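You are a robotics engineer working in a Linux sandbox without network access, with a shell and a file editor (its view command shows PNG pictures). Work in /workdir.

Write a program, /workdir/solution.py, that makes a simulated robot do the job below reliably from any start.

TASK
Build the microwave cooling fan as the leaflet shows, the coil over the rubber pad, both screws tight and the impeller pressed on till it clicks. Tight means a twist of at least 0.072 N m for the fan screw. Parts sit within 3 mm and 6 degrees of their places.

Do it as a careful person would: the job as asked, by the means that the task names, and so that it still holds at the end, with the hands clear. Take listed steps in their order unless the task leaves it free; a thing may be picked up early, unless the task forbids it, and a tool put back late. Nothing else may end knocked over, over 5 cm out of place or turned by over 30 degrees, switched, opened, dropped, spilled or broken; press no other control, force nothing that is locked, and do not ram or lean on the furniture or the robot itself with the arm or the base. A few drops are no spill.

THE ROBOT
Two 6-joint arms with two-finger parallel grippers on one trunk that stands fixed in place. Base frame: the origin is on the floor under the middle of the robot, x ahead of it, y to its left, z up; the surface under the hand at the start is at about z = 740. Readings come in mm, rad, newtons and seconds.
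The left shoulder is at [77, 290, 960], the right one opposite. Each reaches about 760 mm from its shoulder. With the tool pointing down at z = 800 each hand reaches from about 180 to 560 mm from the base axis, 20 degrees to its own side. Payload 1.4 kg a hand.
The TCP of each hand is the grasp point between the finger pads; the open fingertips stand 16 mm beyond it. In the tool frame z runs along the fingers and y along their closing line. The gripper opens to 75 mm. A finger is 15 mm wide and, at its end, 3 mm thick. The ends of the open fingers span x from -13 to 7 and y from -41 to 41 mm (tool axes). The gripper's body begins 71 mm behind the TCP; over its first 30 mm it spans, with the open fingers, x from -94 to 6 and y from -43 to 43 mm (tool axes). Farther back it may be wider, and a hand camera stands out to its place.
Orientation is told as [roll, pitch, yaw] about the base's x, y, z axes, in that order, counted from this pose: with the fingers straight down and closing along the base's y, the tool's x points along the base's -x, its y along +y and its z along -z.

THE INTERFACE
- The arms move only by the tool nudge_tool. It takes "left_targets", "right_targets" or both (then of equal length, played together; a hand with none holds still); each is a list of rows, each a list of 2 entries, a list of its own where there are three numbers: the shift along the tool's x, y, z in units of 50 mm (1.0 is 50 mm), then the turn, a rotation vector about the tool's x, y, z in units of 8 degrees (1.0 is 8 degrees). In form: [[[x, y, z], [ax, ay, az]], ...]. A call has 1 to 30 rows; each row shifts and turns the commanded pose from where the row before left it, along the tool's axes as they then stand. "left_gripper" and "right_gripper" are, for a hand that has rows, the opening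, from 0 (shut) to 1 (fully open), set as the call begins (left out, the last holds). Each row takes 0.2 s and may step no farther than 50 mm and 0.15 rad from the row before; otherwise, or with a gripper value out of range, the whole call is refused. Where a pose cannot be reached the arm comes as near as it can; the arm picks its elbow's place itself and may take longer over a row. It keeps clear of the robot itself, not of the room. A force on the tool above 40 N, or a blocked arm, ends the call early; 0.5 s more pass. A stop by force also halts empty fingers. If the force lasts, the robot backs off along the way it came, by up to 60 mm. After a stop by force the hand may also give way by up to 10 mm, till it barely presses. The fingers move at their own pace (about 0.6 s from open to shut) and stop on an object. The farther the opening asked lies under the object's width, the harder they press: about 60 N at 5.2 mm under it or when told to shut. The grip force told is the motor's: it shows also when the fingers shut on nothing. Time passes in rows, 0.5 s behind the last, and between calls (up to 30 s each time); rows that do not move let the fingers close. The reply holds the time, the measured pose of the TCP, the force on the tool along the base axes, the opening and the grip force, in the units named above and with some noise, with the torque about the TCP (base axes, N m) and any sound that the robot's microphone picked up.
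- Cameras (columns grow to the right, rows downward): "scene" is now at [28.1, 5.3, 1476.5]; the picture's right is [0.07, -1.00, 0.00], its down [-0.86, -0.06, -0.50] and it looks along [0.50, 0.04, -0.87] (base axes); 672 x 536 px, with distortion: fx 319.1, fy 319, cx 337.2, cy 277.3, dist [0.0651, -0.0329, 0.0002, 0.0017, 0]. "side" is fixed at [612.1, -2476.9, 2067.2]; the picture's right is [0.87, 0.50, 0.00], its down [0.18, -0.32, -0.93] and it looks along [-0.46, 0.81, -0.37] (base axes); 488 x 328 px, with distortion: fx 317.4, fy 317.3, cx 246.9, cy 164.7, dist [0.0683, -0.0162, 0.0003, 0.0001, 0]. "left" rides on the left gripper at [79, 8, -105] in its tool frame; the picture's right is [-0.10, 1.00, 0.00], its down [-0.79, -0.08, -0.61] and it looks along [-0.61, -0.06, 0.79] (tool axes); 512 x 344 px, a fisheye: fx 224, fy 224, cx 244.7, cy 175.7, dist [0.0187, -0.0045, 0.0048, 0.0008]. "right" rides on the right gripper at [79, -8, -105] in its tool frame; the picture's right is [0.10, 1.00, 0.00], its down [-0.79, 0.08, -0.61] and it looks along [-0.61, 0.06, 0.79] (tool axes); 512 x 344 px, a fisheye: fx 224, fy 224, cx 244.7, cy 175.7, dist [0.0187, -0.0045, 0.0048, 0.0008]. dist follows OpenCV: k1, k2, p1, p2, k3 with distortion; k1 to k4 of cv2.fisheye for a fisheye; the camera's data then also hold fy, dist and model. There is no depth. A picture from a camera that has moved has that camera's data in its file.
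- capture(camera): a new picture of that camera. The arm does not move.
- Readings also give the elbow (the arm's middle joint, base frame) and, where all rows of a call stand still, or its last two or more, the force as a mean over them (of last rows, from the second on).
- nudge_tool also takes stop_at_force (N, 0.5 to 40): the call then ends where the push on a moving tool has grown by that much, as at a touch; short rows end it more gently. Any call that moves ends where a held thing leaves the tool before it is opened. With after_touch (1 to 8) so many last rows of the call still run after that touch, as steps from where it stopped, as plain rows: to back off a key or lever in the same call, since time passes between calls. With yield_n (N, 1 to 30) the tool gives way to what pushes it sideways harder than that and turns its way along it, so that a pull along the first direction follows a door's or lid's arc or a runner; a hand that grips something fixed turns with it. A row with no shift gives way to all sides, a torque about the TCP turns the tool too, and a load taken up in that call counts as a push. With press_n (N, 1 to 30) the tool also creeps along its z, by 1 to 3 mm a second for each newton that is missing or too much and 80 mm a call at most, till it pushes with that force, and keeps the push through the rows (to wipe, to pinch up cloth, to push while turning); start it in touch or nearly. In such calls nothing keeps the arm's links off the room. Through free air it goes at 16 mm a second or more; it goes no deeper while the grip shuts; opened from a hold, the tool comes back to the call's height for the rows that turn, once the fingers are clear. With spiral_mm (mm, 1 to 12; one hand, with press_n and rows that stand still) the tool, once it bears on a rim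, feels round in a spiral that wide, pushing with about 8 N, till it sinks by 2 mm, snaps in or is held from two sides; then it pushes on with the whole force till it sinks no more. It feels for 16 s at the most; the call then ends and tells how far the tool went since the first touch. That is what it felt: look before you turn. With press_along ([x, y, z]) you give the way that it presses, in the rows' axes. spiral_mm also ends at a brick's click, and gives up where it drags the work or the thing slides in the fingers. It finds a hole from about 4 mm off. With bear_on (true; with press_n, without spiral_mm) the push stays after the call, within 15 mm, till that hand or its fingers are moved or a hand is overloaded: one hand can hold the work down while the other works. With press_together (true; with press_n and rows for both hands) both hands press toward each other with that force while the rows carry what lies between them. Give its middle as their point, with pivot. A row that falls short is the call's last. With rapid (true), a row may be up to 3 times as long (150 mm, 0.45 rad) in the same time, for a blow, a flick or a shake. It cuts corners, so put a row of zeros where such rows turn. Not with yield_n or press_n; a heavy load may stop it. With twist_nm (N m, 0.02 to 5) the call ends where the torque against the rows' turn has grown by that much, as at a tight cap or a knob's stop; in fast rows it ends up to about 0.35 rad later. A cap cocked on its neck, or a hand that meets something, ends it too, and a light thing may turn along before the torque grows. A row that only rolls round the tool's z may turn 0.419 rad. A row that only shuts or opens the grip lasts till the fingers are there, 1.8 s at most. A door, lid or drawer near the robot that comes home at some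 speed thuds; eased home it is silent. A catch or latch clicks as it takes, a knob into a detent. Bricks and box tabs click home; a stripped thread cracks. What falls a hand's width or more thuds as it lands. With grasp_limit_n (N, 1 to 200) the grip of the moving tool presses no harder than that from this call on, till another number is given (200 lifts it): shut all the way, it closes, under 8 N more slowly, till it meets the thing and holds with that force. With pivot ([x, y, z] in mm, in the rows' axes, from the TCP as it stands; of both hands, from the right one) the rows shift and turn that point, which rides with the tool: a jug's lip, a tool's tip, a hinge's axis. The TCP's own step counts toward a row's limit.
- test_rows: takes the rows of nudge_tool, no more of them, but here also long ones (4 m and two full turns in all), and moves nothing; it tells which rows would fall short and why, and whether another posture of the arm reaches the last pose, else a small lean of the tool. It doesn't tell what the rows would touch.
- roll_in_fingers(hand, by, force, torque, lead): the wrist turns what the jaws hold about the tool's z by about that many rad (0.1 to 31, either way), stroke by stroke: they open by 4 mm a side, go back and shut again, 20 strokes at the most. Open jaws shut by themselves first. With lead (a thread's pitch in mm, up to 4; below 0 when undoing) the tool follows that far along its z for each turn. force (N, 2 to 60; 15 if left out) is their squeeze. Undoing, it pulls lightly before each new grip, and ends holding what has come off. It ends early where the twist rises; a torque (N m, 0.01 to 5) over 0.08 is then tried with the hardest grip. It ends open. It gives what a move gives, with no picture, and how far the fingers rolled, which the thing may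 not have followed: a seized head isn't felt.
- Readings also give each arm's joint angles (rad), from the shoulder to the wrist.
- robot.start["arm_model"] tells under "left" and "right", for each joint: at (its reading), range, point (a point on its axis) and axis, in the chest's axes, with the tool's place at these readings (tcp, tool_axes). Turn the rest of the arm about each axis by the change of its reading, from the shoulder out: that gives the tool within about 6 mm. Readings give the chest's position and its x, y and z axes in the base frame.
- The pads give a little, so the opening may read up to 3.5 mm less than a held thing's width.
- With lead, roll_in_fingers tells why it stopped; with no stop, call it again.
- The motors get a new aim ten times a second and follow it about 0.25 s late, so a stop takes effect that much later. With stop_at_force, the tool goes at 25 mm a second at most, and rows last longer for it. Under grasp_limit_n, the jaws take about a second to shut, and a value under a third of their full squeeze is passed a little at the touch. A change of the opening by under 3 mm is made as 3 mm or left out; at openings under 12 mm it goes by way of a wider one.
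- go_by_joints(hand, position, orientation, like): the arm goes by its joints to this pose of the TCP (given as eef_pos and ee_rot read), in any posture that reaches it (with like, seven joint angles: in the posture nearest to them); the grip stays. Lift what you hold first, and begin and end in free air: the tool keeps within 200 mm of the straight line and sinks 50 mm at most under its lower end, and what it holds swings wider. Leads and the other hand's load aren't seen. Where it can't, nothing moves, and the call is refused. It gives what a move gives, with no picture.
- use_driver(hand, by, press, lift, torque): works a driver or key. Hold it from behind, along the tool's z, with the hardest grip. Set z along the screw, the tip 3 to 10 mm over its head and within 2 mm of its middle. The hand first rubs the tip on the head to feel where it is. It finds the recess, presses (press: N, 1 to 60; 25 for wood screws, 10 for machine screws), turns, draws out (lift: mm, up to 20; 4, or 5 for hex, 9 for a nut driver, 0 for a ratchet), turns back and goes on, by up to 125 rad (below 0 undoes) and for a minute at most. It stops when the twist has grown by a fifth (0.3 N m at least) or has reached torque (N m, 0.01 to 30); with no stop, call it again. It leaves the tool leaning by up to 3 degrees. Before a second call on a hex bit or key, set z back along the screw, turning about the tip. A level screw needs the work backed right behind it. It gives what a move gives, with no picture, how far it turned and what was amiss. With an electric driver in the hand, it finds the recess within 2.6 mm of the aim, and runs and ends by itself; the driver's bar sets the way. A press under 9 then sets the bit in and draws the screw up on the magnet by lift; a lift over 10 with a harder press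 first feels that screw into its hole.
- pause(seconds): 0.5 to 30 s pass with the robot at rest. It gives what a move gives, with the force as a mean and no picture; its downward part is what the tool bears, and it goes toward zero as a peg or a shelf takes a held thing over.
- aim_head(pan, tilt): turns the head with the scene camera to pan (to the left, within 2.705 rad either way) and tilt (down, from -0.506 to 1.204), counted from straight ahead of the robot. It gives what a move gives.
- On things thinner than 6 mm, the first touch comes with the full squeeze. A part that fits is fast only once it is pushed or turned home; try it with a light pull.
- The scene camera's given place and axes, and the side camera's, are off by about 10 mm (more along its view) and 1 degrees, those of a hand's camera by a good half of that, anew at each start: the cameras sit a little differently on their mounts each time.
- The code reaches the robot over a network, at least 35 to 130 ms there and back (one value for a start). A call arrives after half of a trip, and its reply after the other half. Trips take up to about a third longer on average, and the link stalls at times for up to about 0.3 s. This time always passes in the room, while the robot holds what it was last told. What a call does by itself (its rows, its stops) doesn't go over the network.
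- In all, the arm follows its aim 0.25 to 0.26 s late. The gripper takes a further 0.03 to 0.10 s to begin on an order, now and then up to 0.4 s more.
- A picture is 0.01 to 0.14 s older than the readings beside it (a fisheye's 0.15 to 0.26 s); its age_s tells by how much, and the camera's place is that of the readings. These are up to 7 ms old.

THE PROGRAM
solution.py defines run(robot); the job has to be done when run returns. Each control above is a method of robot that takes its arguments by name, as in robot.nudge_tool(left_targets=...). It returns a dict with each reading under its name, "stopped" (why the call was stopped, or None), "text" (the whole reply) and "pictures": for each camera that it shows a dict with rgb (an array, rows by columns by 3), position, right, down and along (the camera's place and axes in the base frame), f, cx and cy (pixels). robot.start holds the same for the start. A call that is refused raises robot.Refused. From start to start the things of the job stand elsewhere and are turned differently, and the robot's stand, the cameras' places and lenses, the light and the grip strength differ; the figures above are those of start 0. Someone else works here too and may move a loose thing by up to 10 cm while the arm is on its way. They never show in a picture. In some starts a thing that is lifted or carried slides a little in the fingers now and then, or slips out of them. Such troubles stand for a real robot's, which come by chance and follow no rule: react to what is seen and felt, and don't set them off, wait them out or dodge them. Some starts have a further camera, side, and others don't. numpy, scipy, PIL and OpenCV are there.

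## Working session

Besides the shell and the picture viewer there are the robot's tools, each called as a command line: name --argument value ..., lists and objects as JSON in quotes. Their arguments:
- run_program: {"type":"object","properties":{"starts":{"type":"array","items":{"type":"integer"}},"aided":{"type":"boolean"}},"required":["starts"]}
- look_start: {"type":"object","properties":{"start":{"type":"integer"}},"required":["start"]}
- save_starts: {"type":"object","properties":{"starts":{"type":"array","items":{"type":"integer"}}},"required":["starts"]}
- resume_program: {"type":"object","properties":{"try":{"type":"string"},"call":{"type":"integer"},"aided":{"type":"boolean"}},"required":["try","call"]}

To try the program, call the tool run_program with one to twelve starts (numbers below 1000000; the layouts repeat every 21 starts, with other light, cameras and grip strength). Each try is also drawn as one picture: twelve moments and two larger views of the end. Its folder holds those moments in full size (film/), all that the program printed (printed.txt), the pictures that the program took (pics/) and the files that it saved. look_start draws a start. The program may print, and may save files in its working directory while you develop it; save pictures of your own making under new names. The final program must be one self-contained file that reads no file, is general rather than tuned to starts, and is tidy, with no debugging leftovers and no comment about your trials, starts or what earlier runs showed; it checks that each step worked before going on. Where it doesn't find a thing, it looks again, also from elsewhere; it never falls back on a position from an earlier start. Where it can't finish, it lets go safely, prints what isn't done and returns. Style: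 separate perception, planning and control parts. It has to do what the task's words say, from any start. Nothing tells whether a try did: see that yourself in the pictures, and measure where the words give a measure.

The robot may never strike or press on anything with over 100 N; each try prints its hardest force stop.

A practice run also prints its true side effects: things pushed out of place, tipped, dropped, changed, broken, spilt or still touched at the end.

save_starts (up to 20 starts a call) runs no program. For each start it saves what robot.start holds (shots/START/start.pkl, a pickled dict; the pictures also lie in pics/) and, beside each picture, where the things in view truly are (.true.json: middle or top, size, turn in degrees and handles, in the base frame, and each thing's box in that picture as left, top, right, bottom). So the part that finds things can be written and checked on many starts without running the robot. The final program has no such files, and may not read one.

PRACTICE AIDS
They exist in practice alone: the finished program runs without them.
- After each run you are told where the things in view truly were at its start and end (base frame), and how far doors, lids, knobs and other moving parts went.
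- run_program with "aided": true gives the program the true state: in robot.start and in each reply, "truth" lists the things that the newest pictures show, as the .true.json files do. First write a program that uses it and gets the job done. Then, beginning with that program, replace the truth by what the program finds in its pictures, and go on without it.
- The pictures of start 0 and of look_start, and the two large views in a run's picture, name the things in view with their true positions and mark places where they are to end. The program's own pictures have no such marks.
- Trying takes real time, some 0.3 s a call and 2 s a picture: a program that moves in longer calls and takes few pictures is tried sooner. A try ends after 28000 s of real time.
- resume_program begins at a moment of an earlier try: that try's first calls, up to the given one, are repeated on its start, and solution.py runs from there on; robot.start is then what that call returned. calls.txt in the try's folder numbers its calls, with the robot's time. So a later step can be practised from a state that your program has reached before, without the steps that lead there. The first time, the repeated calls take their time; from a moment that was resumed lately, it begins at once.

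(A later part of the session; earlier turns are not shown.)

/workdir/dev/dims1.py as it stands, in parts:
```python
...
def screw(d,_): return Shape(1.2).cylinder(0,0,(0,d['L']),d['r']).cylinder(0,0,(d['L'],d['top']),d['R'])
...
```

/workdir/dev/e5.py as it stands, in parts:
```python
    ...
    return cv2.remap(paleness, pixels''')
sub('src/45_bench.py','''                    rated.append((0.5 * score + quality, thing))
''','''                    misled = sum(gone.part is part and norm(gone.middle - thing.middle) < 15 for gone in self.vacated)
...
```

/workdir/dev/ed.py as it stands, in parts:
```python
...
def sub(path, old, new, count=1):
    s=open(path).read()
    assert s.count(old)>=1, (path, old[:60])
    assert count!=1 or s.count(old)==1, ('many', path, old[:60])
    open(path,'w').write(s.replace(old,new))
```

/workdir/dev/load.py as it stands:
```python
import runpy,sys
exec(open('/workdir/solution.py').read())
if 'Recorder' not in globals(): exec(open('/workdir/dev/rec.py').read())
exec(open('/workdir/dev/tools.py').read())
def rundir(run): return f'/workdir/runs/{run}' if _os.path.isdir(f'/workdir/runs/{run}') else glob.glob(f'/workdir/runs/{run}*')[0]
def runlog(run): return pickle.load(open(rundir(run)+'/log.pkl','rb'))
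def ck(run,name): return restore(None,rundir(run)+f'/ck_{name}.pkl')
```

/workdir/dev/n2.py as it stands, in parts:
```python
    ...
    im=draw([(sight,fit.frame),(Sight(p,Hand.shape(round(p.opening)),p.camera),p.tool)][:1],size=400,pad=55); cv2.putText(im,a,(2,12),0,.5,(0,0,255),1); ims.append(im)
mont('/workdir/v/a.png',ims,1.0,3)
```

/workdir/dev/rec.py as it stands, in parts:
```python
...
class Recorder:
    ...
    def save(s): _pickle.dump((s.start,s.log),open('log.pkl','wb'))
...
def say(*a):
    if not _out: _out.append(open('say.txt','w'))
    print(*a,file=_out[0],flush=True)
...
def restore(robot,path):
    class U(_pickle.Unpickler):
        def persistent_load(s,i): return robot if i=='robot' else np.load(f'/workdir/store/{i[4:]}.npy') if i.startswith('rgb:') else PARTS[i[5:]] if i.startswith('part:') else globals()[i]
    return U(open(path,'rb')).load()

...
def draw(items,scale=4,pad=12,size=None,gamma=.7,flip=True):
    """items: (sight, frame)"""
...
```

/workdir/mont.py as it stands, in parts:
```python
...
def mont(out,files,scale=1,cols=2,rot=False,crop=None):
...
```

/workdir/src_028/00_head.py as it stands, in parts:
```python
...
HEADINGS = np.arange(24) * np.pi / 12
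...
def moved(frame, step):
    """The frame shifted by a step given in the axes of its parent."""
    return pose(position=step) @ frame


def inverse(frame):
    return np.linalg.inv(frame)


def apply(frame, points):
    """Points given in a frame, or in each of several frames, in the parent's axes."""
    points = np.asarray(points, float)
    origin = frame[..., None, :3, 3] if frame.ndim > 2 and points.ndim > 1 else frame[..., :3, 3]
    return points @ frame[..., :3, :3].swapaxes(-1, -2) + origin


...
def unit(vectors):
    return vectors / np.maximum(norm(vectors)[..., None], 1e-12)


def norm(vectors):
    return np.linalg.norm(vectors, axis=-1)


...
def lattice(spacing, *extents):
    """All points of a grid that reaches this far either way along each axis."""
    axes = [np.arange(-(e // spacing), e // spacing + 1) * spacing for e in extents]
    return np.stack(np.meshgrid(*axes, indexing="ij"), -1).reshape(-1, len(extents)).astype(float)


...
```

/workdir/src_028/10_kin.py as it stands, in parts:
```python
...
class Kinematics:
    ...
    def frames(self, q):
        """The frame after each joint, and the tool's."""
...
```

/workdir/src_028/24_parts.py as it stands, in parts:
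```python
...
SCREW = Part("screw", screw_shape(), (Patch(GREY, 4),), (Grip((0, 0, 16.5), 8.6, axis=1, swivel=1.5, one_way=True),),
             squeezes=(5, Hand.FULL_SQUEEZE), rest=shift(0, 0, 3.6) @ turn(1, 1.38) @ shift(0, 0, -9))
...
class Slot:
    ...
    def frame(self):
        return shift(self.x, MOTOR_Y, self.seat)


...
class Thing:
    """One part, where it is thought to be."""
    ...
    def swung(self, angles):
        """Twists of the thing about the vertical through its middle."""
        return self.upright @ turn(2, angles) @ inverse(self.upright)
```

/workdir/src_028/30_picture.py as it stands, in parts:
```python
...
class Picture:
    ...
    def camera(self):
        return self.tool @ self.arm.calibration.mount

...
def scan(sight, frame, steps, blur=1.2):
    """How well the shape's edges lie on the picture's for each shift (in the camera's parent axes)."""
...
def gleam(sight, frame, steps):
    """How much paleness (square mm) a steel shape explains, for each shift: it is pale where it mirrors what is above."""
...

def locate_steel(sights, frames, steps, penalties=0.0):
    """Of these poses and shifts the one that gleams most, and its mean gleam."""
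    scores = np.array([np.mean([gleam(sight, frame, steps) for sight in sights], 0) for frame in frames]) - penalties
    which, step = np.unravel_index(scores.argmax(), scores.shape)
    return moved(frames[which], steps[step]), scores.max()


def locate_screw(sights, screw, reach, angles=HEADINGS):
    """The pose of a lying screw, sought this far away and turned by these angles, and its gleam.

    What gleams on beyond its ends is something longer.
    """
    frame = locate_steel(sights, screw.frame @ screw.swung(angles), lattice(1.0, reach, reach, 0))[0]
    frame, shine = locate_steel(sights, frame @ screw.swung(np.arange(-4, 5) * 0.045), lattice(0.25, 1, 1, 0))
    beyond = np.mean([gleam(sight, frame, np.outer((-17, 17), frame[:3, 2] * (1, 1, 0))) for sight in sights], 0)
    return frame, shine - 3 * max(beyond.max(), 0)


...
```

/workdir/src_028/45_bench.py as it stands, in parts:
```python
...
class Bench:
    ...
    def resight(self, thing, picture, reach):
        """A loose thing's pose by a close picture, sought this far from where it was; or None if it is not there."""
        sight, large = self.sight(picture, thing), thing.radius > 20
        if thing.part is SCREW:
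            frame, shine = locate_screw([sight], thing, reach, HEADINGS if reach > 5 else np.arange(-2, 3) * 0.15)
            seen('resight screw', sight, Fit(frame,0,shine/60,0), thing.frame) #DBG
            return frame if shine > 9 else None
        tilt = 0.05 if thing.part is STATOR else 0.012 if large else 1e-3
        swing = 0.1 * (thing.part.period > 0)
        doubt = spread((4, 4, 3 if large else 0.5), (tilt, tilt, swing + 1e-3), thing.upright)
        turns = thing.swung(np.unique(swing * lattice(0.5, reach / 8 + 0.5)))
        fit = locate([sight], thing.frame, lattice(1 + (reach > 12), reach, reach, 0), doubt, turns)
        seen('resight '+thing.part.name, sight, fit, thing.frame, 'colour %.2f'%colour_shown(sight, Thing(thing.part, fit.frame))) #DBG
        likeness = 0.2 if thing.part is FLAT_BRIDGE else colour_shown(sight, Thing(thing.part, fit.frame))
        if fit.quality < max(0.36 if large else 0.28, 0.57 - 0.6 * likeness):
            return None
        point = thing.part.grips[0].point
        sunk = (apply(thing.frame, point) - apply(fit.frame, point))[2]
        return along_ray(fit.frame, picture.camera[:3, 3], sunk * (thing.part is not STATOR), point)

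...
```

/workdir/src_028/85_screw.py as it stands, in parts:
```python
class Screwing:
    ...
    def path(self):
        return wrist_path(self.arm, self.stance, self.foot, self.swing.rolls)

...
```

```bash
cd /workdir && grep -n "^def scan" -A12 src/30_picture.py; cat > dev/n4.py <<'E'
exec(open('/workdir/dev/load.py').read())
def cases(pat):
    for d in sorted(glob.glob('/workdir/runs/'+pat)):
        start,log=pickle.load(open(d+'/log.pkl','rb'))
        for l in open(d+'/say.txt'):
            if 'resight screw' not in l: continue
            n=int(l.split('[')[1].split(']')[0]); f=sorted(glob.glob(d+'/seen/%04d_*.pkl'%n))
            tag,sight,fit,before=restore(None,f[0])
            if tag!='resight screw': continue
            m=Thing(SCREW,before).middle; T=[t for t in log[n-1][2].get('truth') or [] if t['name']=='fan screw' and np.hypot(*(t['centre'][:2]-m[:2]))<35 and t['tilt']>60]
            if T: yield d[-3:],n,sight,fit,before,min(T,key=lambda t:np.hypot(*(t['centre'][:2]-m[:2])))
hd=lambda F:np.degrees(np.arctan2(F[1,2],F[0,2]))
w=lambda a:(a+180)%360-180
if __name__=='__main__':
    out=[]
    for r,n,sight,fit,before,t in cases('02[78]*'):
        out.append((r,n,w(hd(before)-t['yaw']),w(hd(fit.frame)-t['yaw']),fit.quality*60,norm(Thing(SCREW,fit.frame).middle-Thing(SCREW,before).middle)))
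    a=np.array([o[2:] for o in out]); print(len(a),np.median(a[:,1]))
    off=np.median(a[:,1])
    for o in out:
        if abs(w(o[2]-off))>35 or abs(w(o[3]-off))>14: print(o[0],o[1],'before %d after %d shine %.0f moved %.1f'%(w(o[2]-off),w(o[3]-off),*o[4:]),end=' | ')
E
python dev/n4.py
```

```text
201:def scan(sight, frame, steps, blur=1.2):
202-    """How well the shape's edges lie on the picture's for each shift (in the camera's parent axes)."""
203-    points, _, normals = sight.edges(frame)
204-    if len(points) < 8:
205-        return np.zeros(len(steps))
206-    chosen = slice(None, None, 1 + len(points) // 160)
207-    back = inverse(sight.camera)
208-    spots = apply(back @ frame, points[chosen]) + (steps @ back[:3, :3].T)[:, None]
209-    pixels = np.clip(np.rint(sight.picture.project(spots)).astype(int), 0, sight.picture.size - 1)
210-    across = np.einsum("spcd,pd->spc", sight.picture.gradient(blur)[pixels[..., 1], pixels[..., 0]], normals[chosen])
211-    contrast = norm(across) * blur
212-    return (contrast / (contrast + 6)).mean(1)
213-
396 -101.28915503904439
294 88 before 60 after -76 shine 31 moved 7.3 | 294 90 before -76 after -76 shine 49 moved 6.5 | 294 411 before -73 after -73 shine 41 moved 3.5 | 294 413 before -73 after -81 shine 43 moved 0.6 | 294 416 before -81 after -75 shine 46 moved 0.4 | 294 428 before -120 after -133 shine 44 moved 5.2 | 294 430 before -133 after -133 shine 42 moved 0.9 | 294 432 before -133 after -135 shine 43 moved 0.4 | 294 434 before -135 after -133 shine 42 moved 1.1 | 294 452 before -139 after -131 shine 35 moved 8.2 | 294 454 before -131 after -135 shine 22 moved 2.0 | 294 459 before -135 after -135 shine 23 moved 1.8 | 294 470 before -24 after -22 shine 41 moved 6.3 | 294 472 before -22 after -22 shine 41 moved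 0.5 | 294 474 before -22 after -19 shine 36 moved 1.3 | 294 495 before -23 after -21 shine 31 moved 0.9 | 294 501 before -21 after -21 shine 39 moved 0.5 | 294 503 before -21 after -21 shine 34 moved 0.6 | 296 435 before -78 after -83 shine 27 moved 3.3 | 296 437 before -83 after -83 shine 50 moved 1.6 | 296 440 before -83 after -83 shine 47 moved 0.9 | 296 451 before -159 after -162 shine 21 moved 1.1 | 296 453 before -162 after -159 shine 25 moved 0.5 | 296 457 before -159 after -162 shine 36 moved 1.0 | 296 483 before 100 after -84 shine 44 moved 1.3 | 296 489 before -84 after -87 shine 36 moved 1.9 | 296 504 before 145 after 148 shine -17 moved 8.6 | 296 504 before 145 after 148 shine -17 moved 8.6 | 297 330 before -159 after -79 shine 45 moved 5.8 | 297 332 before -79 after -79 shine 35 moved 1.6 | 297 336 before -79 after -79 shine 30 moved 0.6 | 297 338 before -79 after -79 shine 43 moved 1.2 | 297 349 before -23 after -23 shine 43 moved 1.8 | 297 351 before -23 after -21 shine 41 moved 0.4 | 297 354 before -21 after -23 shine 43 moved 0.6 | 297 373 before -88 after -78 shine 41 moved 2.4 | 297 375 before -78 after -78 shine 43 moved 2.0 | 297 378 before -78 after -84 shine 42 moved 0.8 | 297 390 before -146 after -76 shine 34 moved 10.2 | 297 393 before -76 after 108 shine 39 moved 2.7 | 297 395 before 108 after -53 shine 34 moved 2.2 | 297 406 before 30 after -55 shine 24 moved 4.3 | 297 409 before -55 after 117 shine 41 moved 3.6 | 297 412 before 117 after 167 shine 39 moved 1.9 | 297 442 before 177 after -5 shine 44 moved 2.5 | 297 444 before -5 after 136 shine 39 moved 1.0 | 297 446 before 136 after -60 shine 18 moved 2.6 | 297 478 before 178 after 8 shine 40 moved 2.1 | 297 481 before 8 after 161 shine 23 moved 5.1 | 297 484 before 161 after -6 shine 34 moved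 3.3 | 297 515 before 178 after 53 shine 36 moved 4.8 | 297 518 before 53 after 1 shine 24 moved 4.3 | 297 520 before 1 after -169 shine 25 moved 4.8 | 297 551 before -179 after 42 shine 27 moved 4.6 | 297 554 before 42 after -96 shine 24 moved 7.7 | 297 556 before -96 after 85 shine 39 moved 7.3 | 297 589 before -172 after 42 shine 28 moved 4.6 | 297 592 before 42 after 22 shine 25 moved 2.8 | 297 594 before 22 after -140 shine 28 moved 5.4 | 297 626 before 177 after -20 shine 21 moved 4.3 | 297 629 before -20 after 74 shine 25 moved 3.7 | 297 633 before 74 after -110 shine 36 moved 6.7 | 300 380 before -26 after -24 shine 26 moved 1.5 | 300 382 before -24 after -24 shine 27 moved 0.8 | 300 385 before -24 after -24 shine 42 moved 0.6 | 300 407 before 139 after -23 shine 34 moved 8.4 | 300 411 before -23 after -20 shine 25 moved 2.5 | 300 413 before -20 after -24 shine 39 moved 0.2 | 300 416 before -24 after -24 shine 26 moved 1.0 | 300 428 before -24 after -27 shine 39 moved 1.7 | 300 430 before -27 after -22 shine 37 moved 0.0 | 300 433 before -22 after -24 shine 39 moved 0.9 | 300 463 before -23 after -23 shine 34 moved 1.8 | 300 465 before -23 after -26 shine 30 moved 0.6 | 300 468 before -26 after -26 shine 22 moved 0.4 | 300 480 before -25 after -23 shine 47 moved 1.7 | 300 482 before -23 after -23 shine 30 moved 1.5 | 300 484 before -23 after -25 shine 31 moved 0.4 | 304 419 before -20 after -22 shine 13 moved 3.5 | 304 421 before -22 after -22 shine 31 moved 0.9 | 304 424 before -22 after -20 shine 34 moved 0.2 | 304 436 before -18 after -21 shine 42 moved 3.3 | 304 438 before -21 after -21 shine 50 moved 1.8 | 304 441 before -21 after -21 shine 47 moved 0.5 | 304 457 before -68 after -75 shine 42 moved 1.7 | 304 459 before -75 after -81 shine 51 moved 0.5 | 304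 462 before -81 after -86 shine 46 moved 0.6 | 304 474 before -86 after -84 shine 25 moved 2.2 | 304 476 before -84 after -70 shine 24 moved 0.7 | 304 479 before -70 after -50 shine 23 moved 1.0 | 304 485 before -50 after 137 shine 41 moved 5.3 | 304 489 before 137 after -17 shine 44 moved 6.1 | 304 493 before -17 after 162 shine 42 moved 5.2 | 304 502 before -62 after 112 shine 40 moved 5.8 | 304 504 before 112 after 102 shine 31 moved 1.0 | 304 506 before 102 after 93 shine 33 moved 0.8 | 304 508 before 93 after 93 shine 33 moved 0.4 | 304 540 before -127 after 147 shine 26 moved 4.1 | 304 543 before 147 after -35 shine 40 moved 4.5 | 304 546 before -35 after 149 shine 44 moved 6.1 | 304 577 before 81 after -96 shine 43 moved 2.7 | 304 580 before -96 after 151 shine 22 moved 4.4 | 304 583 before 151 after -30 shine 41 moved 4.2 | 304 614 before 41 after 53 shine 26 moved 0.8 | 304 616 before 53 after -120 shine 33 moved 2.5 | 304 619 before -120 after -90 shine 25 moved 2.0 | 304 650 before 143 after -66 shine 36 moved 2.7 | 304 652 before -66 after 91 shine 32 moved 1.3 | 304 655 before 91 after -83 shine 32 moved 1.6 | 304 686 before 128 after -48 shine 37 moved 3.4 | 304 688 before -48 after 89 shine 41 moved 0.8 | 304 691 before 89 after -90 shine 38 moved 3.2 | 304 722 before -178 after 42 shine 35 moved 3.7 | 304 724 before 42 after -75 shine 25 moved 3.3 | 304 727 before -75 after 77 shine 39 moved 5.2 | 308 364 before -78 after -78 shine 44 moved 4.0 | 308 368 before -78 after -78 shine 41 moved 0.8 | 308 371 before -78 after -80 shine 44 moved 0.2 | 308 414 before 161 after -75 shine 36 moved 6.5 | 308 416 before -75 after -80 shine 50 moved 1.8 | 308 418 before -80 after -78 shine 35 moved 1.3 | 308 420 before -78 after -74 shine 31 moved 0.8 | 310 447 before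 -16 after -29 shine 47 moved 1.8 | 310 449 before -29 after -23 shine 35 moved 1.8 | 310 451 before -23 after -23 shine 52 moved 0.9 | 310 454 before -23 after -21 shine 44 moved 0.0 | 310 474 before -70 after -22 shine 47 moved 2.7 | 310 476 before -22 after -22 shine 42 moved 1.1 | 310 478 before -22 after -25 shine 45 moved 1.9 | 310 480 before -25 after -25 shine 51 moved 0.2 | 310 491 before -23 after -26 shine 37 moved 2.1 | 310 493 before -26 after -23 shine 30 moved 0.9 | 310 496 before -23 after -23 shine 32 moved 0.7 | 312 364 before -82 after -80 shine 33 moved 1.1 | 312 366 before -80 after -80 shine 36 moved 1.0 | 312 369 before -80 after -80 shine 18 moved 0.4 | 312 381 before -23 after -26 shine 38 moved 4.0 | 312 385 before -26 after -23 shine 29 moved 0.8 | 312 388 before -23 after -23 shine 32 moved 0.6 | 312 460 before -33 after -23 shine 36 moved 1.5 | 312 462 before -23 after -23 shine 23 moved 0.7 | 312 465 before -23 after -23 shine 30 moved 0.4 | 312 486 before -25 after -23 shine 39 moved 0.8 | 312 488 before -23 after -25 shine 11 moved 1.3 | 312 491 before -25 after -20 shine 29 moved 1.7 | 312 503 before -21 after -21 shine 46 moved 0.9 | 312 505 before -21 after -21 shine 41 moved 1.0 | 312 507 before -21 after -21 shine 31 moved 1.8 | 312 532 before -24 after -22 shine 33 moved 1.1 | 312 534 before -22 after -24 shine 29 moved 1.1 | 312 536 before -24 after -22 shine 38 moved 0.6 | 312 565 before -75 after -80 shine 40 moved 2.2 | 312 567 before -80 after -80 shine 30 moved 3.3 | 312 570 before -80 after -86 shine 31 moved 1.1 | 312 582 before -26 after -24 shine 34 moved 2.1 | 312 584 before -24 after -24 shine 42 moved 1.0 | 312 587 before -24 after -26 shine 35 moved 0.6 | 313 342 before -72 after -77 shine 49 moved 3.9 | 313 344 before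 -77 after -77 shine 20 moved 0.8 | 313 347 before -77 after -80 shine 32 moved 0.6 | 313 358 before -18 after -21 shine 42 moved 4.4 | 313 360 before -21 after -23 shine 41 moved 1.0 | 313 362 before -23 after -23 shine 38 moved 0.8 | 313 439 before -22 after -25 shine 37 moved 1.9 | 313 441 before -25 after -25 shine 31 moved 0.4 | 313 443 before -25 after -25 shine 33 moved 0.9 | 313 463 before -23 after -23 shine 35 moved 1.0 | 313 467 before -23 after -23 shine 41 moved 1.8 | 313 471 before -23 after -23 shine 42 moved 0.9 | 313 488 before 172 after -82 shine 44 moved 9.0 | 313 490 before -82 after -77 shine 44 moved 0.8 | 313 492 before -77 after -80 shine 26 moved 2.7 | 313 495 before -80 after -74 shine 30 moved 1.6 | 313 499 before -74 after -78 shine 37 moved 0.0 | 313 511 before -46 after -134 shine 39 moved 6.6 | 313 514 before -134 after -136 shine 31 moved 0.6 | 313 516 before -136 after -139 shine 31 moved 1.3 | 313 518 before -139 after -130 shine 24 moved 1.3 | 313 530 before -133 after -133 shine 39 moved 1.0 | 313 532 before -133 after -133 shine 38 moved 0.7 | 313 535 before -133 after -136 shine 35 moved 2.3 | 314 472 before -26 after -23 shine 42 moved 0.4 | 314 474 before -23 after -26 shine 42 moved 2.2 | 314 477 before -26 after -26 shine 34 moved 0.9 | 314 513 before -69 after -74 shine 48 moved 1.5 | 314 515 before -74 after -77 shine 46 moved 0.8 | 314 518 before -77 after -77 shine 48 moved 0.2 | 314 529 before -62 after -20 shine 32 moved 2.7 | 314 532 before -20 after -20 shine 38 moved 3.5 | 314 534 before -20 after -20 shine 27 moved 1.5 | 314 537 before -20 after -22 shine 34 moved 1.1 | 314 549 before -21 after -19 shine 46 moved 3.6 | 314 551 before -19 after -25 shine 25 moved 0.2 | 314 554 before -25 after -19 shine 35 moved 3.4 | 315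 88 before 46 after -73 shine 35 moved 5.6 | 315 90 before -127 after -132 shine 56 moved 3.5 | 315 434 before -74 after 95 shine 39 moved 1.6 | 315 436 before 95 after -79 shine 37 moved 2.1 | 315 438 before -79 after 100 shine 44 moved 1.0 | 315 448 before -78 after 101 shine 35 moved 5.2 | 315 450 before 101 after -81 shine 33 moved 3.8 | 315 452 before -81 after 101 shine 39 moved 3.9 | 315 462 before -13 after 24 shine 44 moved 11.9 | 315 464 before 24 after 26 shine 45 moved 3.3 | 315 466 before 26 after 20 shine 22 moved 1.9 | 315 469 before 20 after 20 shine 29 moved 2.3 | 315 479 before 20 after 18 shine 29 moved 2.1 | 315 517 before -71 after 95 shine 26 moved 6.8 | 315 519 before 95 after -76 shine 37 moved 5.9 | 315 521 before -76 after 97 shine 33 moved 4.0 | 315 553 before -76 after -76 shine 38 moved 1.6 | 315 559 before -76 after -82 shine 31 moved 2.0 | 315 562 before -82 after -68 shine 25 moved 4.5 | 315 566 before -68 after -82 shine 30 moved 5.6 | 315 571 before -82 after -76 shine 32 moved 1.4 | 317 457 before 89 after -80 shine 48 moved 6.9 | 317 460 before -80 after -82 shine 36 moved 2.7 | 317 462 before -82 after -82 shine 25 moved 0.2 | 317 465 before -82 after -82 shine 33 moved 0.2 | 317 477 before 177 after 174 shine 50 moved 2.1 | 317 479 before 174 after 177 shine 16 moved 0.5 | 317 482 before 177 after 179 shine 35 moved 1.1 | 317 513 before 176 after -173 shine 51 moved 4.7 | 317 515 before -173 after -179 shine 42 moved 2.2 | 317 518 before -179 after -177 shine 34 moved 2.3 | 317 525 before -177 after -177 shine 40 moved 2.6 | 317 538 before 93 after 178 shine 27 moved 7.3 | 317 541 before 178 after 175 shine 34 moved 5.1 | 317 543 before 175 after 172 shine 46 moved 0.9 | 317 547 before 172 after 176 shine 34 moved 2.0 | 318 72 before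 -88 after -76 shine 42 moved 1.2 | 318 74 before -76 after -78 shine 40 moved 1.0 | 318 82 before 128 after 130 shine 37 moved 8.2 | 318 359 before -166 after -79 shine 45 moved 7.9 | 318 361 before -79 after -79 shine 32 moved 0.9 | 318 363 before -79 after -76 shine 34 moved 0.2 | 318 367 before -76 after -71 shine 25 moved 1.2 | 318 379 before -138 after -136 shine 47 moved 1.3 | 318 381 before -136 after -136 shine 39 moved 2.0 | 318 384 before -136 after -133 shine 46 moved 2.2 | 318 419 before 124 after 19 shine 25 moved 3.3 | 318 438 before 13 after 15 shine 38 moved 2.4 | 318 440 before 15 after 15 shine 46 moved 0.2 | 318 442 before 15 after 15 shine 42 moved 0.5 | 321 477 before -26 after -21 shine 39 moved 3.0 | 321 479 before -21 after -21 shine 36 moved 1.5 | 321 483 before -21 after -21 shine 45 moved 1.3 | 321 503 before -38 after -28 shine 20 moved 3.8 | 321 505 before -28 after -25 shine 25 moved 0.8 | 321 508 before -25 after -23 shine 42 moved 1.2 | 321 521 before -21 after -24 shine 45 moved 4.3 | 321 523 before -24 after -24 shine 33 moved 1.8 | 321 526 before -24 after -24 shine 34 moved 0.6 | 323 89 before 75 after -80 shine 39 moved 7.3 | 323 91 before -80 after -80 shine 34 moved 3.4 | 323 450 before -89 after -79 shine 24 moved 3.1 | 323 452 before -79 after -79 shine 28 moved 0.8 | 323 455 before -79 after -79 shine 28 moved 0.7 | 323 467 before -135 after -135 shine 37 moved 0.7 | 323 469 before -135 after -135 shine 41 moved 0.8 | 323 472 before -135 after -135 shine 29 moved 0.6 | 323 490 before 120 after 178 shine -15 moved 9.5 | 323 490 before 120 after 178 shine -15 moved 9.5 | 323 499 before -131 after -129 shine 38 moved 2.1 | 323 501 before -129 after -136 shine 28 moved 2.8 | 323 506 before -136 after -139 shine 21 moved 2.1 | 323 511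 before -139 after -133 shine 32 moved 3.1 | 323 517 before -133 after -130 shine 35 moved 0.6 | 323 530 before 134 after -133 shine 49 moved 8.8 | 323 533 before -133 after -133 shine 39 moved 3.0 | 323 535 before -133 after -138 shine 46 moved 1.3 | 323 538 before -138 after -133 shine 42 moved 0.4 | 323 551 before -31 after -23 shine 31 moved 1.8 | 323 555 before -23 after -26 shine 48 moved 0.9 | 323 558 before -26 after -23 shine 41 moved 0.9 | 325 417 before -76 after -81 shine 42 moved 0.8 | 325 419 before -81 after -78 shine 47 moved 0.6 | 325 421 before -78 after -78 shine 36 moved 0.8 | 325 427 before -78 after -78 shine 40 moved 0.2 | 325 439 before -20 after -25 shine 43 moved 2.3 | 325 441 before -25 after -23 shine 41 moved 1.6 | 325 444 before -23 after -23 shine 42 moved 0.9 | 325 465 before -25 after -20 shine 46 moved 1.4 | 325 467 before -20 after -23 shine 46 moved 1.0 | 325 469 before -23 after -20 shine 46 moved 0.6 | 325 482 before -37 after -20 shine 47 moved 3.3 | 325 484 before -20 after -22 shine 17 moved 2.3 | 325 486 before -22 after -22 shine 41 moved 0.2 | 325 489 before -22 after -20 shine 28 moved 0.5 | 325 501 before -23 after -18 shine 48 moved 1.5 | 325 503 before -18 after -21 shine 45 moved 0.5 | 325 506 before -21 after -21 shine 50 moved 1.0 | 327 407 before -23 after -23 shine 33 moved 2.0 | 327 409 before -23 after -21 shine 11 moved 0.2 | 327 412 before -21 after -21 shine 47 moved 0.2 | 327 425 before -22 after -22 shine 16 moved 4.1 | 327 427 before -22 after -22 shine 31 moved 1.3 | 327 430 before -22 after -22 shine 33 moved 0.8 | 327 450 before -76 after -78 shine 44 moved 1.4 | 327 452 before -78 after -78 shine 46 moved 1.8 | 327 456 before -78 after -76 shine 47 moved 0.4 | 327 469 before -21 after -21 shine 43 moved 3.8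 | 327 471 before -21 after -19 shine 45 moved 0.8 | 327 474 before -19 after -21 shine 44 moved 0.5 | 329 404 before -78 after -78 shine 22 moved 3.1 | 329 406 before -78 after -78 shine 48 moved 1.1 | 329 408 before -78 after -80 shine 49 moved 0.4 | 329 421 before -148 after -136 shine 32 moved 2.3 | 329 423 before -136 after -133 shine 36 moved 1.2 | 329 425 before -133 after -133 shine 35 moved 0.4 | 329 428 before -133 after -133 shine 43 moved 1.6 | 329 453 before 156 after -83 shine 47 moved 5.8 | 329 455 before -83 after -80 shine 47 moved 2.8 | 329 459 before -80 after -75 shine 30 moved 2.0 | 329 462 before -75 after -75 shine 26 moved 1.8 | 329 474 before -161 after -159 shine 6 moved 4.1 | 329 474 before -161 after -159 shine 6 moved 4.1 | 329 506 before -160 after -157 shine 16 moved 1.5 | 329 508 before -157 after -160 shine 20 moved 0.5 | 329 511 before -160 after -157 shine 35 moved 1.3 | 329 516 before -157 after -160 shine 36 moved 0.2 | 329 528 before -157 after -155 shine 46 moved 1.8 | 329 530 before -155 after -157 shine 33 moved 0.6 | 329 533 before -157 after -160 shine 29 moved 1.0 | 331 382 before 0 after -23 shine 37 moved 3.3 | 331 384 before -23 after -23 shine 33 moved 1.7 | 331 386 before -23 after -23 shine 43 moved 1.1 | 331 389 before -23 after -23 shine 40 moved 1.0 | 331 402 before -24 after -22 shine 40 moved 1.6 | 331 406 before -22 after -22 shine 30 moved 1.3 | 331 409 before -22 after -24 shine 43 moved 0.0 | 331 429 before -43 after -23 shine 44 moved 2.2 | 331 431 before -23 after -23 shine 43 moved 0.6 | 331 433 before -23 after -23 shine 42 moved 0.2 | 331 435 before -23 after -20 shine 39 moved 0.2 | 331 447 before -21 after -24 shine 38 moved 3.5 | 331 449 before -24 after -26 shine 40 moved 0.4 | 331 452 before -26 after -24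 shine 26 moved 1.1 | 333 402 before -77 after -80 shine 42 moved 0.6 | 333 404 before -80 after -80 shine 28 moved 0.8 | 333 407 before -80 after -77 shine 28 moved 0.7 | 333 420 before -134 after -137 shine 50 moved 2.0 | 333 422 before -137 after -134 shine 46 moved 2.8 | 333 425 before -134 after -134 shine 36 moved 0.8 | 333 429 before -134 after -134 shine 30 moved 0.2 | 333 437 before -144 after -166 shine 37 moved 7.8 | 333 439 before -166 after -172 shine 45 moved 4.0 | 333 441 before -172 after -174 shine 32 moved 0.5 | 333 450 before -173 after -176 shine 33 moved 2.8 | 333 452 before -176 after -173 shine 38 moved 0.8 | 333 511 before -25 after -27 shine 51 moved 1.1 | 333 513 before -27 after -22 shine 47 moved 0.8 | 333 516 before -22 after -25 shine 43 moved 1.1 | 335 419 before -23 after -23 shine 47 moved 2.2 | 335 421 before -23 after -26 shine 48 moved 0.7 | 335 423 before -26 after -23 shine 52 moved 0.9 | 335 435 before -20 after -25 shine 37 moved 1.1 | 335 437 before -25 after -23 shine 44 moved 1.5 | 335 439 before -23 after -23 shine 44 moved 1.6 | 335 458 before -76 after -78 shine 44 moved 3.5 | 335 464 before -78 after -78 shine 37 moved 2.1 | 335 469 before -78 after -78 shine 39 moved 0.8 | 335 474 before -78 after -78 shine 37 moved 0.9 | 335 487 before -21 after -26 shine 43 moved 2.5 | 335 489 before -26 after -20 shine 39 moved 0.7 | 335 492 before -20 after -23 shine 43 moved 0.4 | 
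```

```bash
cd /workdir && cat > t.py <<'E'
exec(open('/workdir/dev/n4.py').read().split("if __name__")[0])
rows=[]
for r,n,sight,fit,before,t in cases('028*'):
    if fit.quality*60<9: continue
    th=Thing(SCREW,fit.frame); res=[]
    for a in (0,np.pi):
        F,s=locate_screw([sight],Thing(SCREW,fit.frame@th.swung(a)),7,np.arange(-2,3)*0.15)
        e=max(scan(sight,F@sw,lattice(.5,1,1,0)).max() for sw in Thing(SCREW,F).swung(np.array([-.06,0,.06])))
        res+=[s,e]
    if r=='315' and n in(434,438,448,452,517,521): res=res[2:]+res[:2]
    ray=unit(th.middle-sight.camera[:3,3])@fit.frame[:3,2]
    rows.append((int(r),n,res[0]-res[2],100*(res[1]-res[3]),ray,res[0]))
a=np.array(rows); np.save('/tmp/a.npy',a)
print(len(a),'gleam margin pct',np.percentile(a[:,2],[0,2,5,10,50]),'edge',np.percentile(a[:,3],[0,2,5,10,50]))
for lam in (0,.5,1,2,3): print(lam,np.percentile(a[:,2]+lam*a[:,3],[0,2,5,10,50])/(1+lam*.4),(a[:,2]+lam*a[:,3]<0).sum())
print(a[np.argsort(a[:,2]+a[:,3])[:12]].round(1))
E
python t.py
```

```text
180 gleam margin pct [-16.32  -5.77   0.78   3.34  15.39] edge [-2.6  -0.43  0.69  1.99  6.36]
0 [-16.32  -5.77   0.78   3.34  15.39] 7
0.5 [-11.73  -0.99   4.39   6.68  15.42] 6
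1 [-8.46  1.75  5.68  7.84 15.23] 3
2 [-4.09  3.87  6.06  8.18 15.24] 2
3 [-1.31  3.62  4.83  8.29 15.43] 2
[[327.  409.  -16.3   4.5   0.5  10.6]
 [315.  517.   -6.1   1.7   0.7  19.5]
 [315.  452.   -7.7   6.2   0.5  30.9]
 [315.  438.   -5.5   6.6   0.4  38.7]
 [321.  505.    0.4   3.    0.5  25.4]
 [315.  448.   -5.4  10.5   0.5  29.8]
 [317.  538.    3.9   1.8  -0.2  26.6]
 [315.  521.   -7.6  14.3   0.6  25.5]
 [318.  367.    7.1   0.1   0.5  25.1]
 [321.  503.    2.6   5.4   0.4  20.1]
 [323.  455.    1.7   6.5   0.3  28.3]
 [317.  460.    6.    2.6   0.1  36.1]]
```

```bash
cd /workdir && cat dev/ed.py; python - <<'E'
import sys; sys.path.insert(0,'dev')
from ed import sub
sub('src/30_picture.py','''def locate_steel(sights, frames, steps, penalties=0.0):
    """Of these poses and shifts the one that gleams most, and its mean gleam."""
    scores = np.array([np.mean([gleam(sight, frame, steps) for sight in sights], 0) for frame in frames]) - penalties
    which, step = np.unravel_index(scores.argmax(), scores.shape)
    return moved(frames[which], steps[step]), scores.max()
''','''def locate_steel(sights, frames, steps, penalties=0.0, close=False):
    """Of these poses and shifts the one that gleams most, and its mean gleam. From close by, its edges count as well."""
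    gleams = np.array([np.mean([gleam(sight, frame, steps) for sight in sights], 0) for frame in frames])
    edges = np.array([scan(sights[0], frame, steps) for frame in frames]) if close else 0.0
    which, step = np.unravel_index((gleams + 200 * edges - penalties).argmax(), gleams.shape)
    return moved(frames[which], steps[step]), gleams[which, step]
''')
sub('src/30_picture.py','''def locate_screw(sights, screw, reach, angles=HEADINGS):''','''def locate_screw(sights, screw, reach, angles=HEADINGS, close=False):''')
sub('src/30_picture.py','''    frame = locate_steel(sights, screw.frame @ screw.swung(angles), lattice(1.0, reach, reach, 0))[0]
    frame, shine = locate_steel(sights, frame @ screw.swung(np.arange(-4, 5) * 0.045), lattice(0.25, 1, 1, 0))
''','''    steps = lattice(1.0, reach, reach, 0)
    frame = locate_steel(sights, screw.frame @ screw.swung(angles), steps, 6 * close * norm(steps / reach) ** 2, close)[0]
    frame, shine = locate_steel(sights, frame @ screw.swung(np.arange(-4, 5) * 0.045), lattice(0.25, 1, 1, 0), close=close)
''')
sub('src/45_bench.py','''HEADINGS if reach > 5 else np.arange(-2, 3) * 0.15)''','''HEADINGS if reach > 5 else np.arange(-2, 3) * 0.15, close=True)''')
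E
grep -n "^HEADINGS" src/*.py; ./build.sh dev/rec.py; cat > t.py <<'E'
exec(open('/workdir/dev/n4.py').read().split("if __name__")[0])
from mont import mont
ims=[];D=[];t0=time.process_time()
for r,n,sight,fit,before,t in cases('028*'):
    if fit.quality*60<9: continue
    far=(inverse(sight.picture.tool)@Thing(SCREW,before).frame)[2,3]>32
    F,s=locate_screw([sight],Thing(SCREW,before),9 if far else 4,HEADINGS if far else np.arange(-2,3)*.15,close=True)
    d=norm(apply(F,(0,0,16))-apply(fit.frame,(0,0,16))); D.append((d,s))
    if d>1.3 or s<12:
        im=draw([(sight,fit.frame),(sight,F)],size=210,pad=10); cv2.putText(im,'%s %d %.1f s%d'%(r,n,d,s),(2,12),0,.42,(0,0,255),1); ims.append(im)
print(np.percentile(D,[5,50,90],axis=0),len(ims),(time.process_time()-t0)/len(D)); mont('/workdir/v/a.png',ims[:24],1.0,6)
E
rm -f v/a.png; python t.py
```

```text
import re
def sub(path, old, new, count=1):
    s=open(path).read()
    assert s.count(old)>=1, (path, old[:60])
    assert count!=1 or s.count(old)==1, ('many', path, old[:60])
    open(path,'w').write(s.replace(old,new))
src/00_head.py:22:HEADINGS = np.arange(24) * np.pi / 12
[[ 0.   18.9 ]
 [ 0.53 36.77]
 [ 1.08 46.  ]] 15 0.10083322597777777
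```

View /workdir/v/a.png

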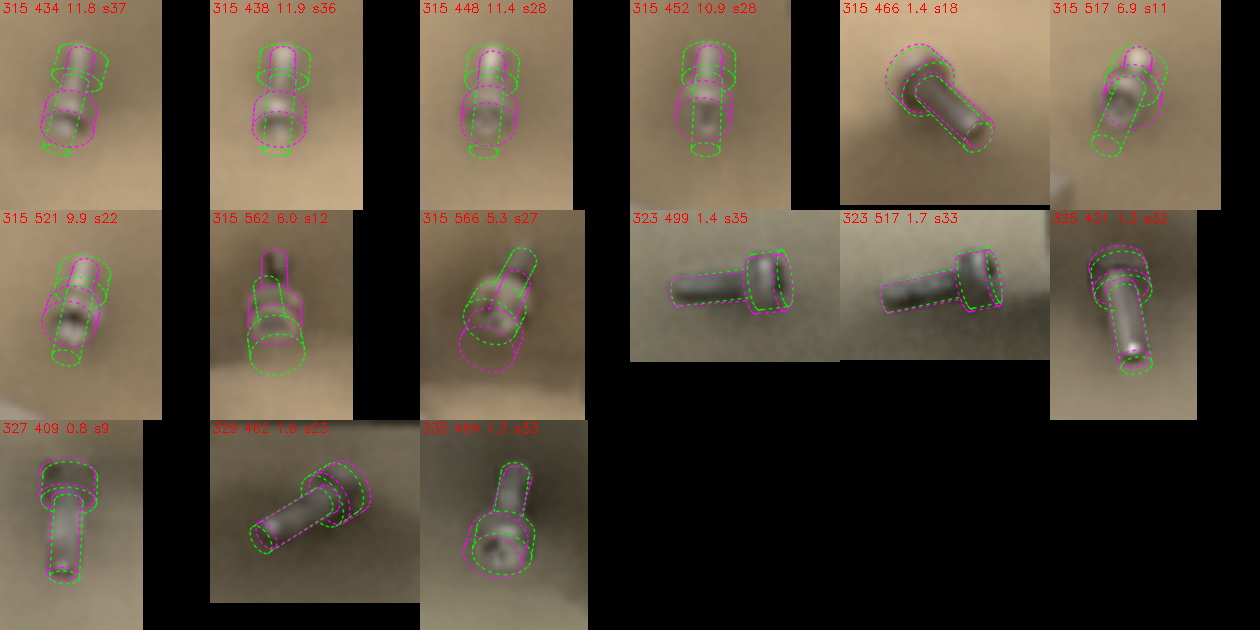

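```bash
cd /workdir && cat > t.py <<'E'
exec(open('/workdir/dev/load.py').read())
rows=[]
for d in sorted(glob.glob('/workdir/runs/02[78]*')):
    if d[-3:] in('297','304'): continue
    start,log=pickle.load(open(d+'/log.pkl','rb'))
    for n in sorted({int(l.split('[')[1].split(']')[0]) for l in open(d+'/say.txt') if 'resight screw' in l}):
        tag,sight,fit,before=restore(None,sorted(glob.glob(d+'/seen/%04d_*.pkl'%n))[0])
        if fit.quality*60>24: continue
        m=Thing(SCREW,before).middle; T=[np.hypot(*(t['centre'][:2]-m[:2])) for t in log[n-1][2].get('truth') or [] if t['name']=='fan screw']
        far=(inverse(sight.picture.tool)@Thing(SCREW,before).frame)[2,3]>32
        for reach in (9,24) if far else (4,):
            F,s=locate_screw([sight],Thing(SCREW,before),reach,HEADINGS if far else np.arange(-2,3)*.15,close=True)
            rows.append((min(T+[99]),s,100*scan(sight,F,np.zeros((1,3)))[0],reach,int(d[-3:]),n))
a=np.array(rows); print(a[np.argsort(a[:,1]+a[:,2])][:26].round().astype(int).tolist())
E
python t.py
```

```text
[[63, -121, 0, 24, 315, 578], [23, -19, 16, 9, 323, 490], [29, -19, 19, 9, 296, 504], [63, -27, 34, 9, 315, 578], [72, -21, 29, 9, 296, 495], [53, -19, 30, 9, 315, 486], [47, -45, 60, 24, 317, 501], [53, -16, 32, 24, 315, 486], [29, -22, 38, 24, 296, 504], [23, -14, 47, 24, 323, 490], [47, 1, 44, 9, 317, 501], [16, 9, 44, 4, 312, 488], [38, 3, 57, 9, 296, 513], [72, -5, 65, 24, 296, 495], [8, 9, 54, 4, 327, 409], [4, 19, 44, 9, 321, 503], [4, 19, 44, 24, 321, 503], [13, 20, 49, 4, 313, 518], [34, 22, 47, 4, 296, 515], [16, 19, 51, 4, 313, 344], [4, 19, 53, 4, 300, 468], [13, 19, 53, 4, 329, 508], [11, 6, 69, 24, 329, 474], [11, 6, 69, 9, 329, 474], [4, 20, 55, 4, 323, 506], [11, 16, 59, 4, 312, 369]]
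```

```bash
cd /workdir && cat src/70_scout.py | sed -n 5,131p; for s in 321 329 323; do grep -h "TROUBLE\|PLAN" runs/028_start$s/say.txt | cut -c1-130 | grep -B1 "TROUBLE"; done
```

```text
# ======================================================================

class Crew:
    """The two arms at the bench. One works while the other waits at its side."""

    # Poses of the left hand (x, y, yaw, pitch), high and near the robot; the right hand's are mirrored.
    WAITING = (255, 470, 0.5, 0.0)
    FIRST_VIEWS = ((300, 400, 0, -0.55), (320, 270, -0.5, -0.35), (290, 240, 0, 0.1), (330, 110, 0, -0.55),
                   (300, 40, -0.9, 0), (275, 300, 0, -0.1), WAITING)
    HEIGHT = 950.0

    def __init__(self, robot):
        self.arms = [Arm(robot, side) for side in SIDES]
        self.bench = Bench()
        self.pictures = []
        self.working = None

    def posture(self, arm, x, y, yaw, pitch):
        side = np.sign(arm.kinematics.root[1])
        return arm.calibration.joints(tool_pose((x, side * y, self.HEIGHT), side * yaw, pitch))[0]

    def travel(self, arm, joints, opening=None):
        """Brings an arm to a posture, over all that stands on the bench."""
        if self.working not in (None, arm):
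            self.withdraw()
        self.working = arm
        arm.resynchronise()
        widest = max(opening or 0, arm.opening)
        arm.follow(plan_transit(arm.calibration, self.bench.relief(), arm.joints, joints, widest, arm.load), opening=opening)

    def approach(self, arm, tool, opening=None):
        joints, margin = arm.calibration.joints(tool)
        if margin < 0.01:
            raise Failed(f"the {arm.side} arm does not reach there")
        self.travel(arm, joints, opening)

    def withdraw(self):
        if self.working:
            self.travel(self.working, self.posture(self.working, *self.WAITING))
            self.working = None

    def view(self, arm, target, distance, earlier=()):
        """A picture of a place, in a list; the list is empty if this arm cannot look there."""
        postures = np.array([picture.joints for picture in earlier if picture.arm is arm])
        joints = plan_view(arm, target, self.bench.relief(), distance, postures)
        if joints is None:
            return []
        self.travel(arm, joints, None if arm.load else Hand.FULL_OPENING)
        return [arm.photograph()]

    def views(self, target, distances):
        """Pictures of a place from several sides, by the working arm unless it is loaded or does not reach."""
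        pictures = []
        for arm in sorted(self.arms, key=lambda arm: (arm.load is not None, arm is not self.working)):
            for distance in distances[len(pictures):]:
                pictures += self.view(arm, target, distance, pictures)
        return pictures

    def wake(self):
        """Brings both arms to their sides, and finds how their cameras sit."""
        for arm in self.arms:
            arm.resynchronise()
            arm.follow(joint_line(arm.joints, self.posture(arm, *self.WAITING)), opening=Hand.FULL_OPENING)
            wide = arm.photograph()
            arm.grip(35)
            arm.calibration.find_mount([wide, arm.photograph()])

    def glance(self):
        """Finds the base and the leaflet from near the robot, before any hand goes out over the bench."""
        for arm in self.arms:
            pictures = []
            for view in self.FIRST_VIEWS:
                arm.follow(joint_line(arm.joints, self.posture(arm, *view)), opening=Hand.FULL_OPENING)
                pictures.append(arm.photograph())
            arm.calibration.find_tint(pictures)
            self.pictures += pictures
        calibrate(self.bench.find_base(self.pictures))
        self.bench.refine(self.pictures, 16)
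        self.bench.clutter, self.bench.bare = map_clutter(self.pictures, self.bench.things)
        self.bench.clutter[self.bench.clutter > TABLE_Z + 25] += 55

    def tour(self):
        """Looks at the base from many postures, which calibrates the arms, and over the whole bench."""
        for arm in self.arms:
            pictures = []
            for distance in (290, 330, 270, 310):
                pictures += self.view(arm, self.bench.base.middle, distance, pictures)
            self.pictures += pictures
            self.bench.refine(self.pictures, 8)
            for _ in range(3):
                self.pictures += self.view(arm, least_seen(arm, self.bench, self.pictures), 290)
        self.bench.refine(self.pictures, 8)
        self.bench.survey(self.pictures)
        self.bench.refine(self.pictures, 2)
        self.bench.clutter, self.bench.bare = map_clutter(self.pictures, self.bench.things)

    def seek(self, part, near=None):
        """Looks for a missing part: round a place, then in the first pictures, then afresh all over the bench."""
        bench, wanted = self.bench, self.bench.missing(part)
        misleading = [thing for thing in bench.vacated if thing.part is part and bench.times_vacated(thing) > 1]
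        if near is not None:
            bench.find(part, self.views(np.r_[near[:2], TABLE_Z], (280, 250)), Chart.around(near, 140), ignored=misleading)
        if bench.missing(part) == wanted:
            bench.find(part, self.pictures, ignored=bench.vacated)
        if bench.missing(part) == wanted:
            pictures = []
            for arm in sorted(self.arms, key=lambda arm: arm is not self.working):
                for _ in range(5):
                    pictures += self.view(arm, least_seen(arm, bench, pictures), 270)
            bench.find(part, pictures, ignored=misleading)
            if misleading and bench.missing(part) == wanted:
                bench.find(part, pictures)

    def seek_base(self):
        """Makes sure of the base's place, and looks for it anew if it has been moved."""
        pictures = self.views(self.bench.base.middle, (300, 330, 280))
        if all(self.bench.sight_base(picture) is None for picture in pictures):
            self.bench.find_base(pictures)

    def confirm_built(self, slot):
        """Makes sure that a part is in its slot, looking from other sides where it does not show."""
        bench = self.bench
        shown = [bench.shows_built(self.working.photograph(), slot)]
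        if not any(shown):
            shown += [bench.shows_built(picture, slot) for picture in self.views((bench.base.frame @ slot.frame)[:3, 3], (230, 260))]
        if not any(shown) and shown.count(False) > 1:
            raise Failed(f"the {bench.built.pop(slot).part.name} is not in its place")
[68] PLAN haul left cost 0.5 [-30.  66.] tilt 0.30
[95] TROUBLE the base is not where it was
[68] PLAN haul right cost 0.5 [-42. -54.] tilt 0.30
[94] TROUBLE the base is not where it was
--
[472] PLAN screw right  cost 2.2 [315.2  -37.65 743.58] tilt 0.60 0.78 J6 -0.6 1.5 bend 0.87 0.98 grip 8.6 askew -0.00
[474] TROUBLE the screw is not where it was
[160] PLAN haul left cost 0.4 [-12.  18.] tilt 0.00
[180] TROUBLE the base is not where it was
--
[487] PLAN screw left relay screw cost 5.6 [602.36 107.93 743.58] tilt 0.50 0.50 J6 0.4 1.2 bend 0.75 0.96 grip 8.6 askew 1.00
[490] TROUBLE the screw is not where it was
```

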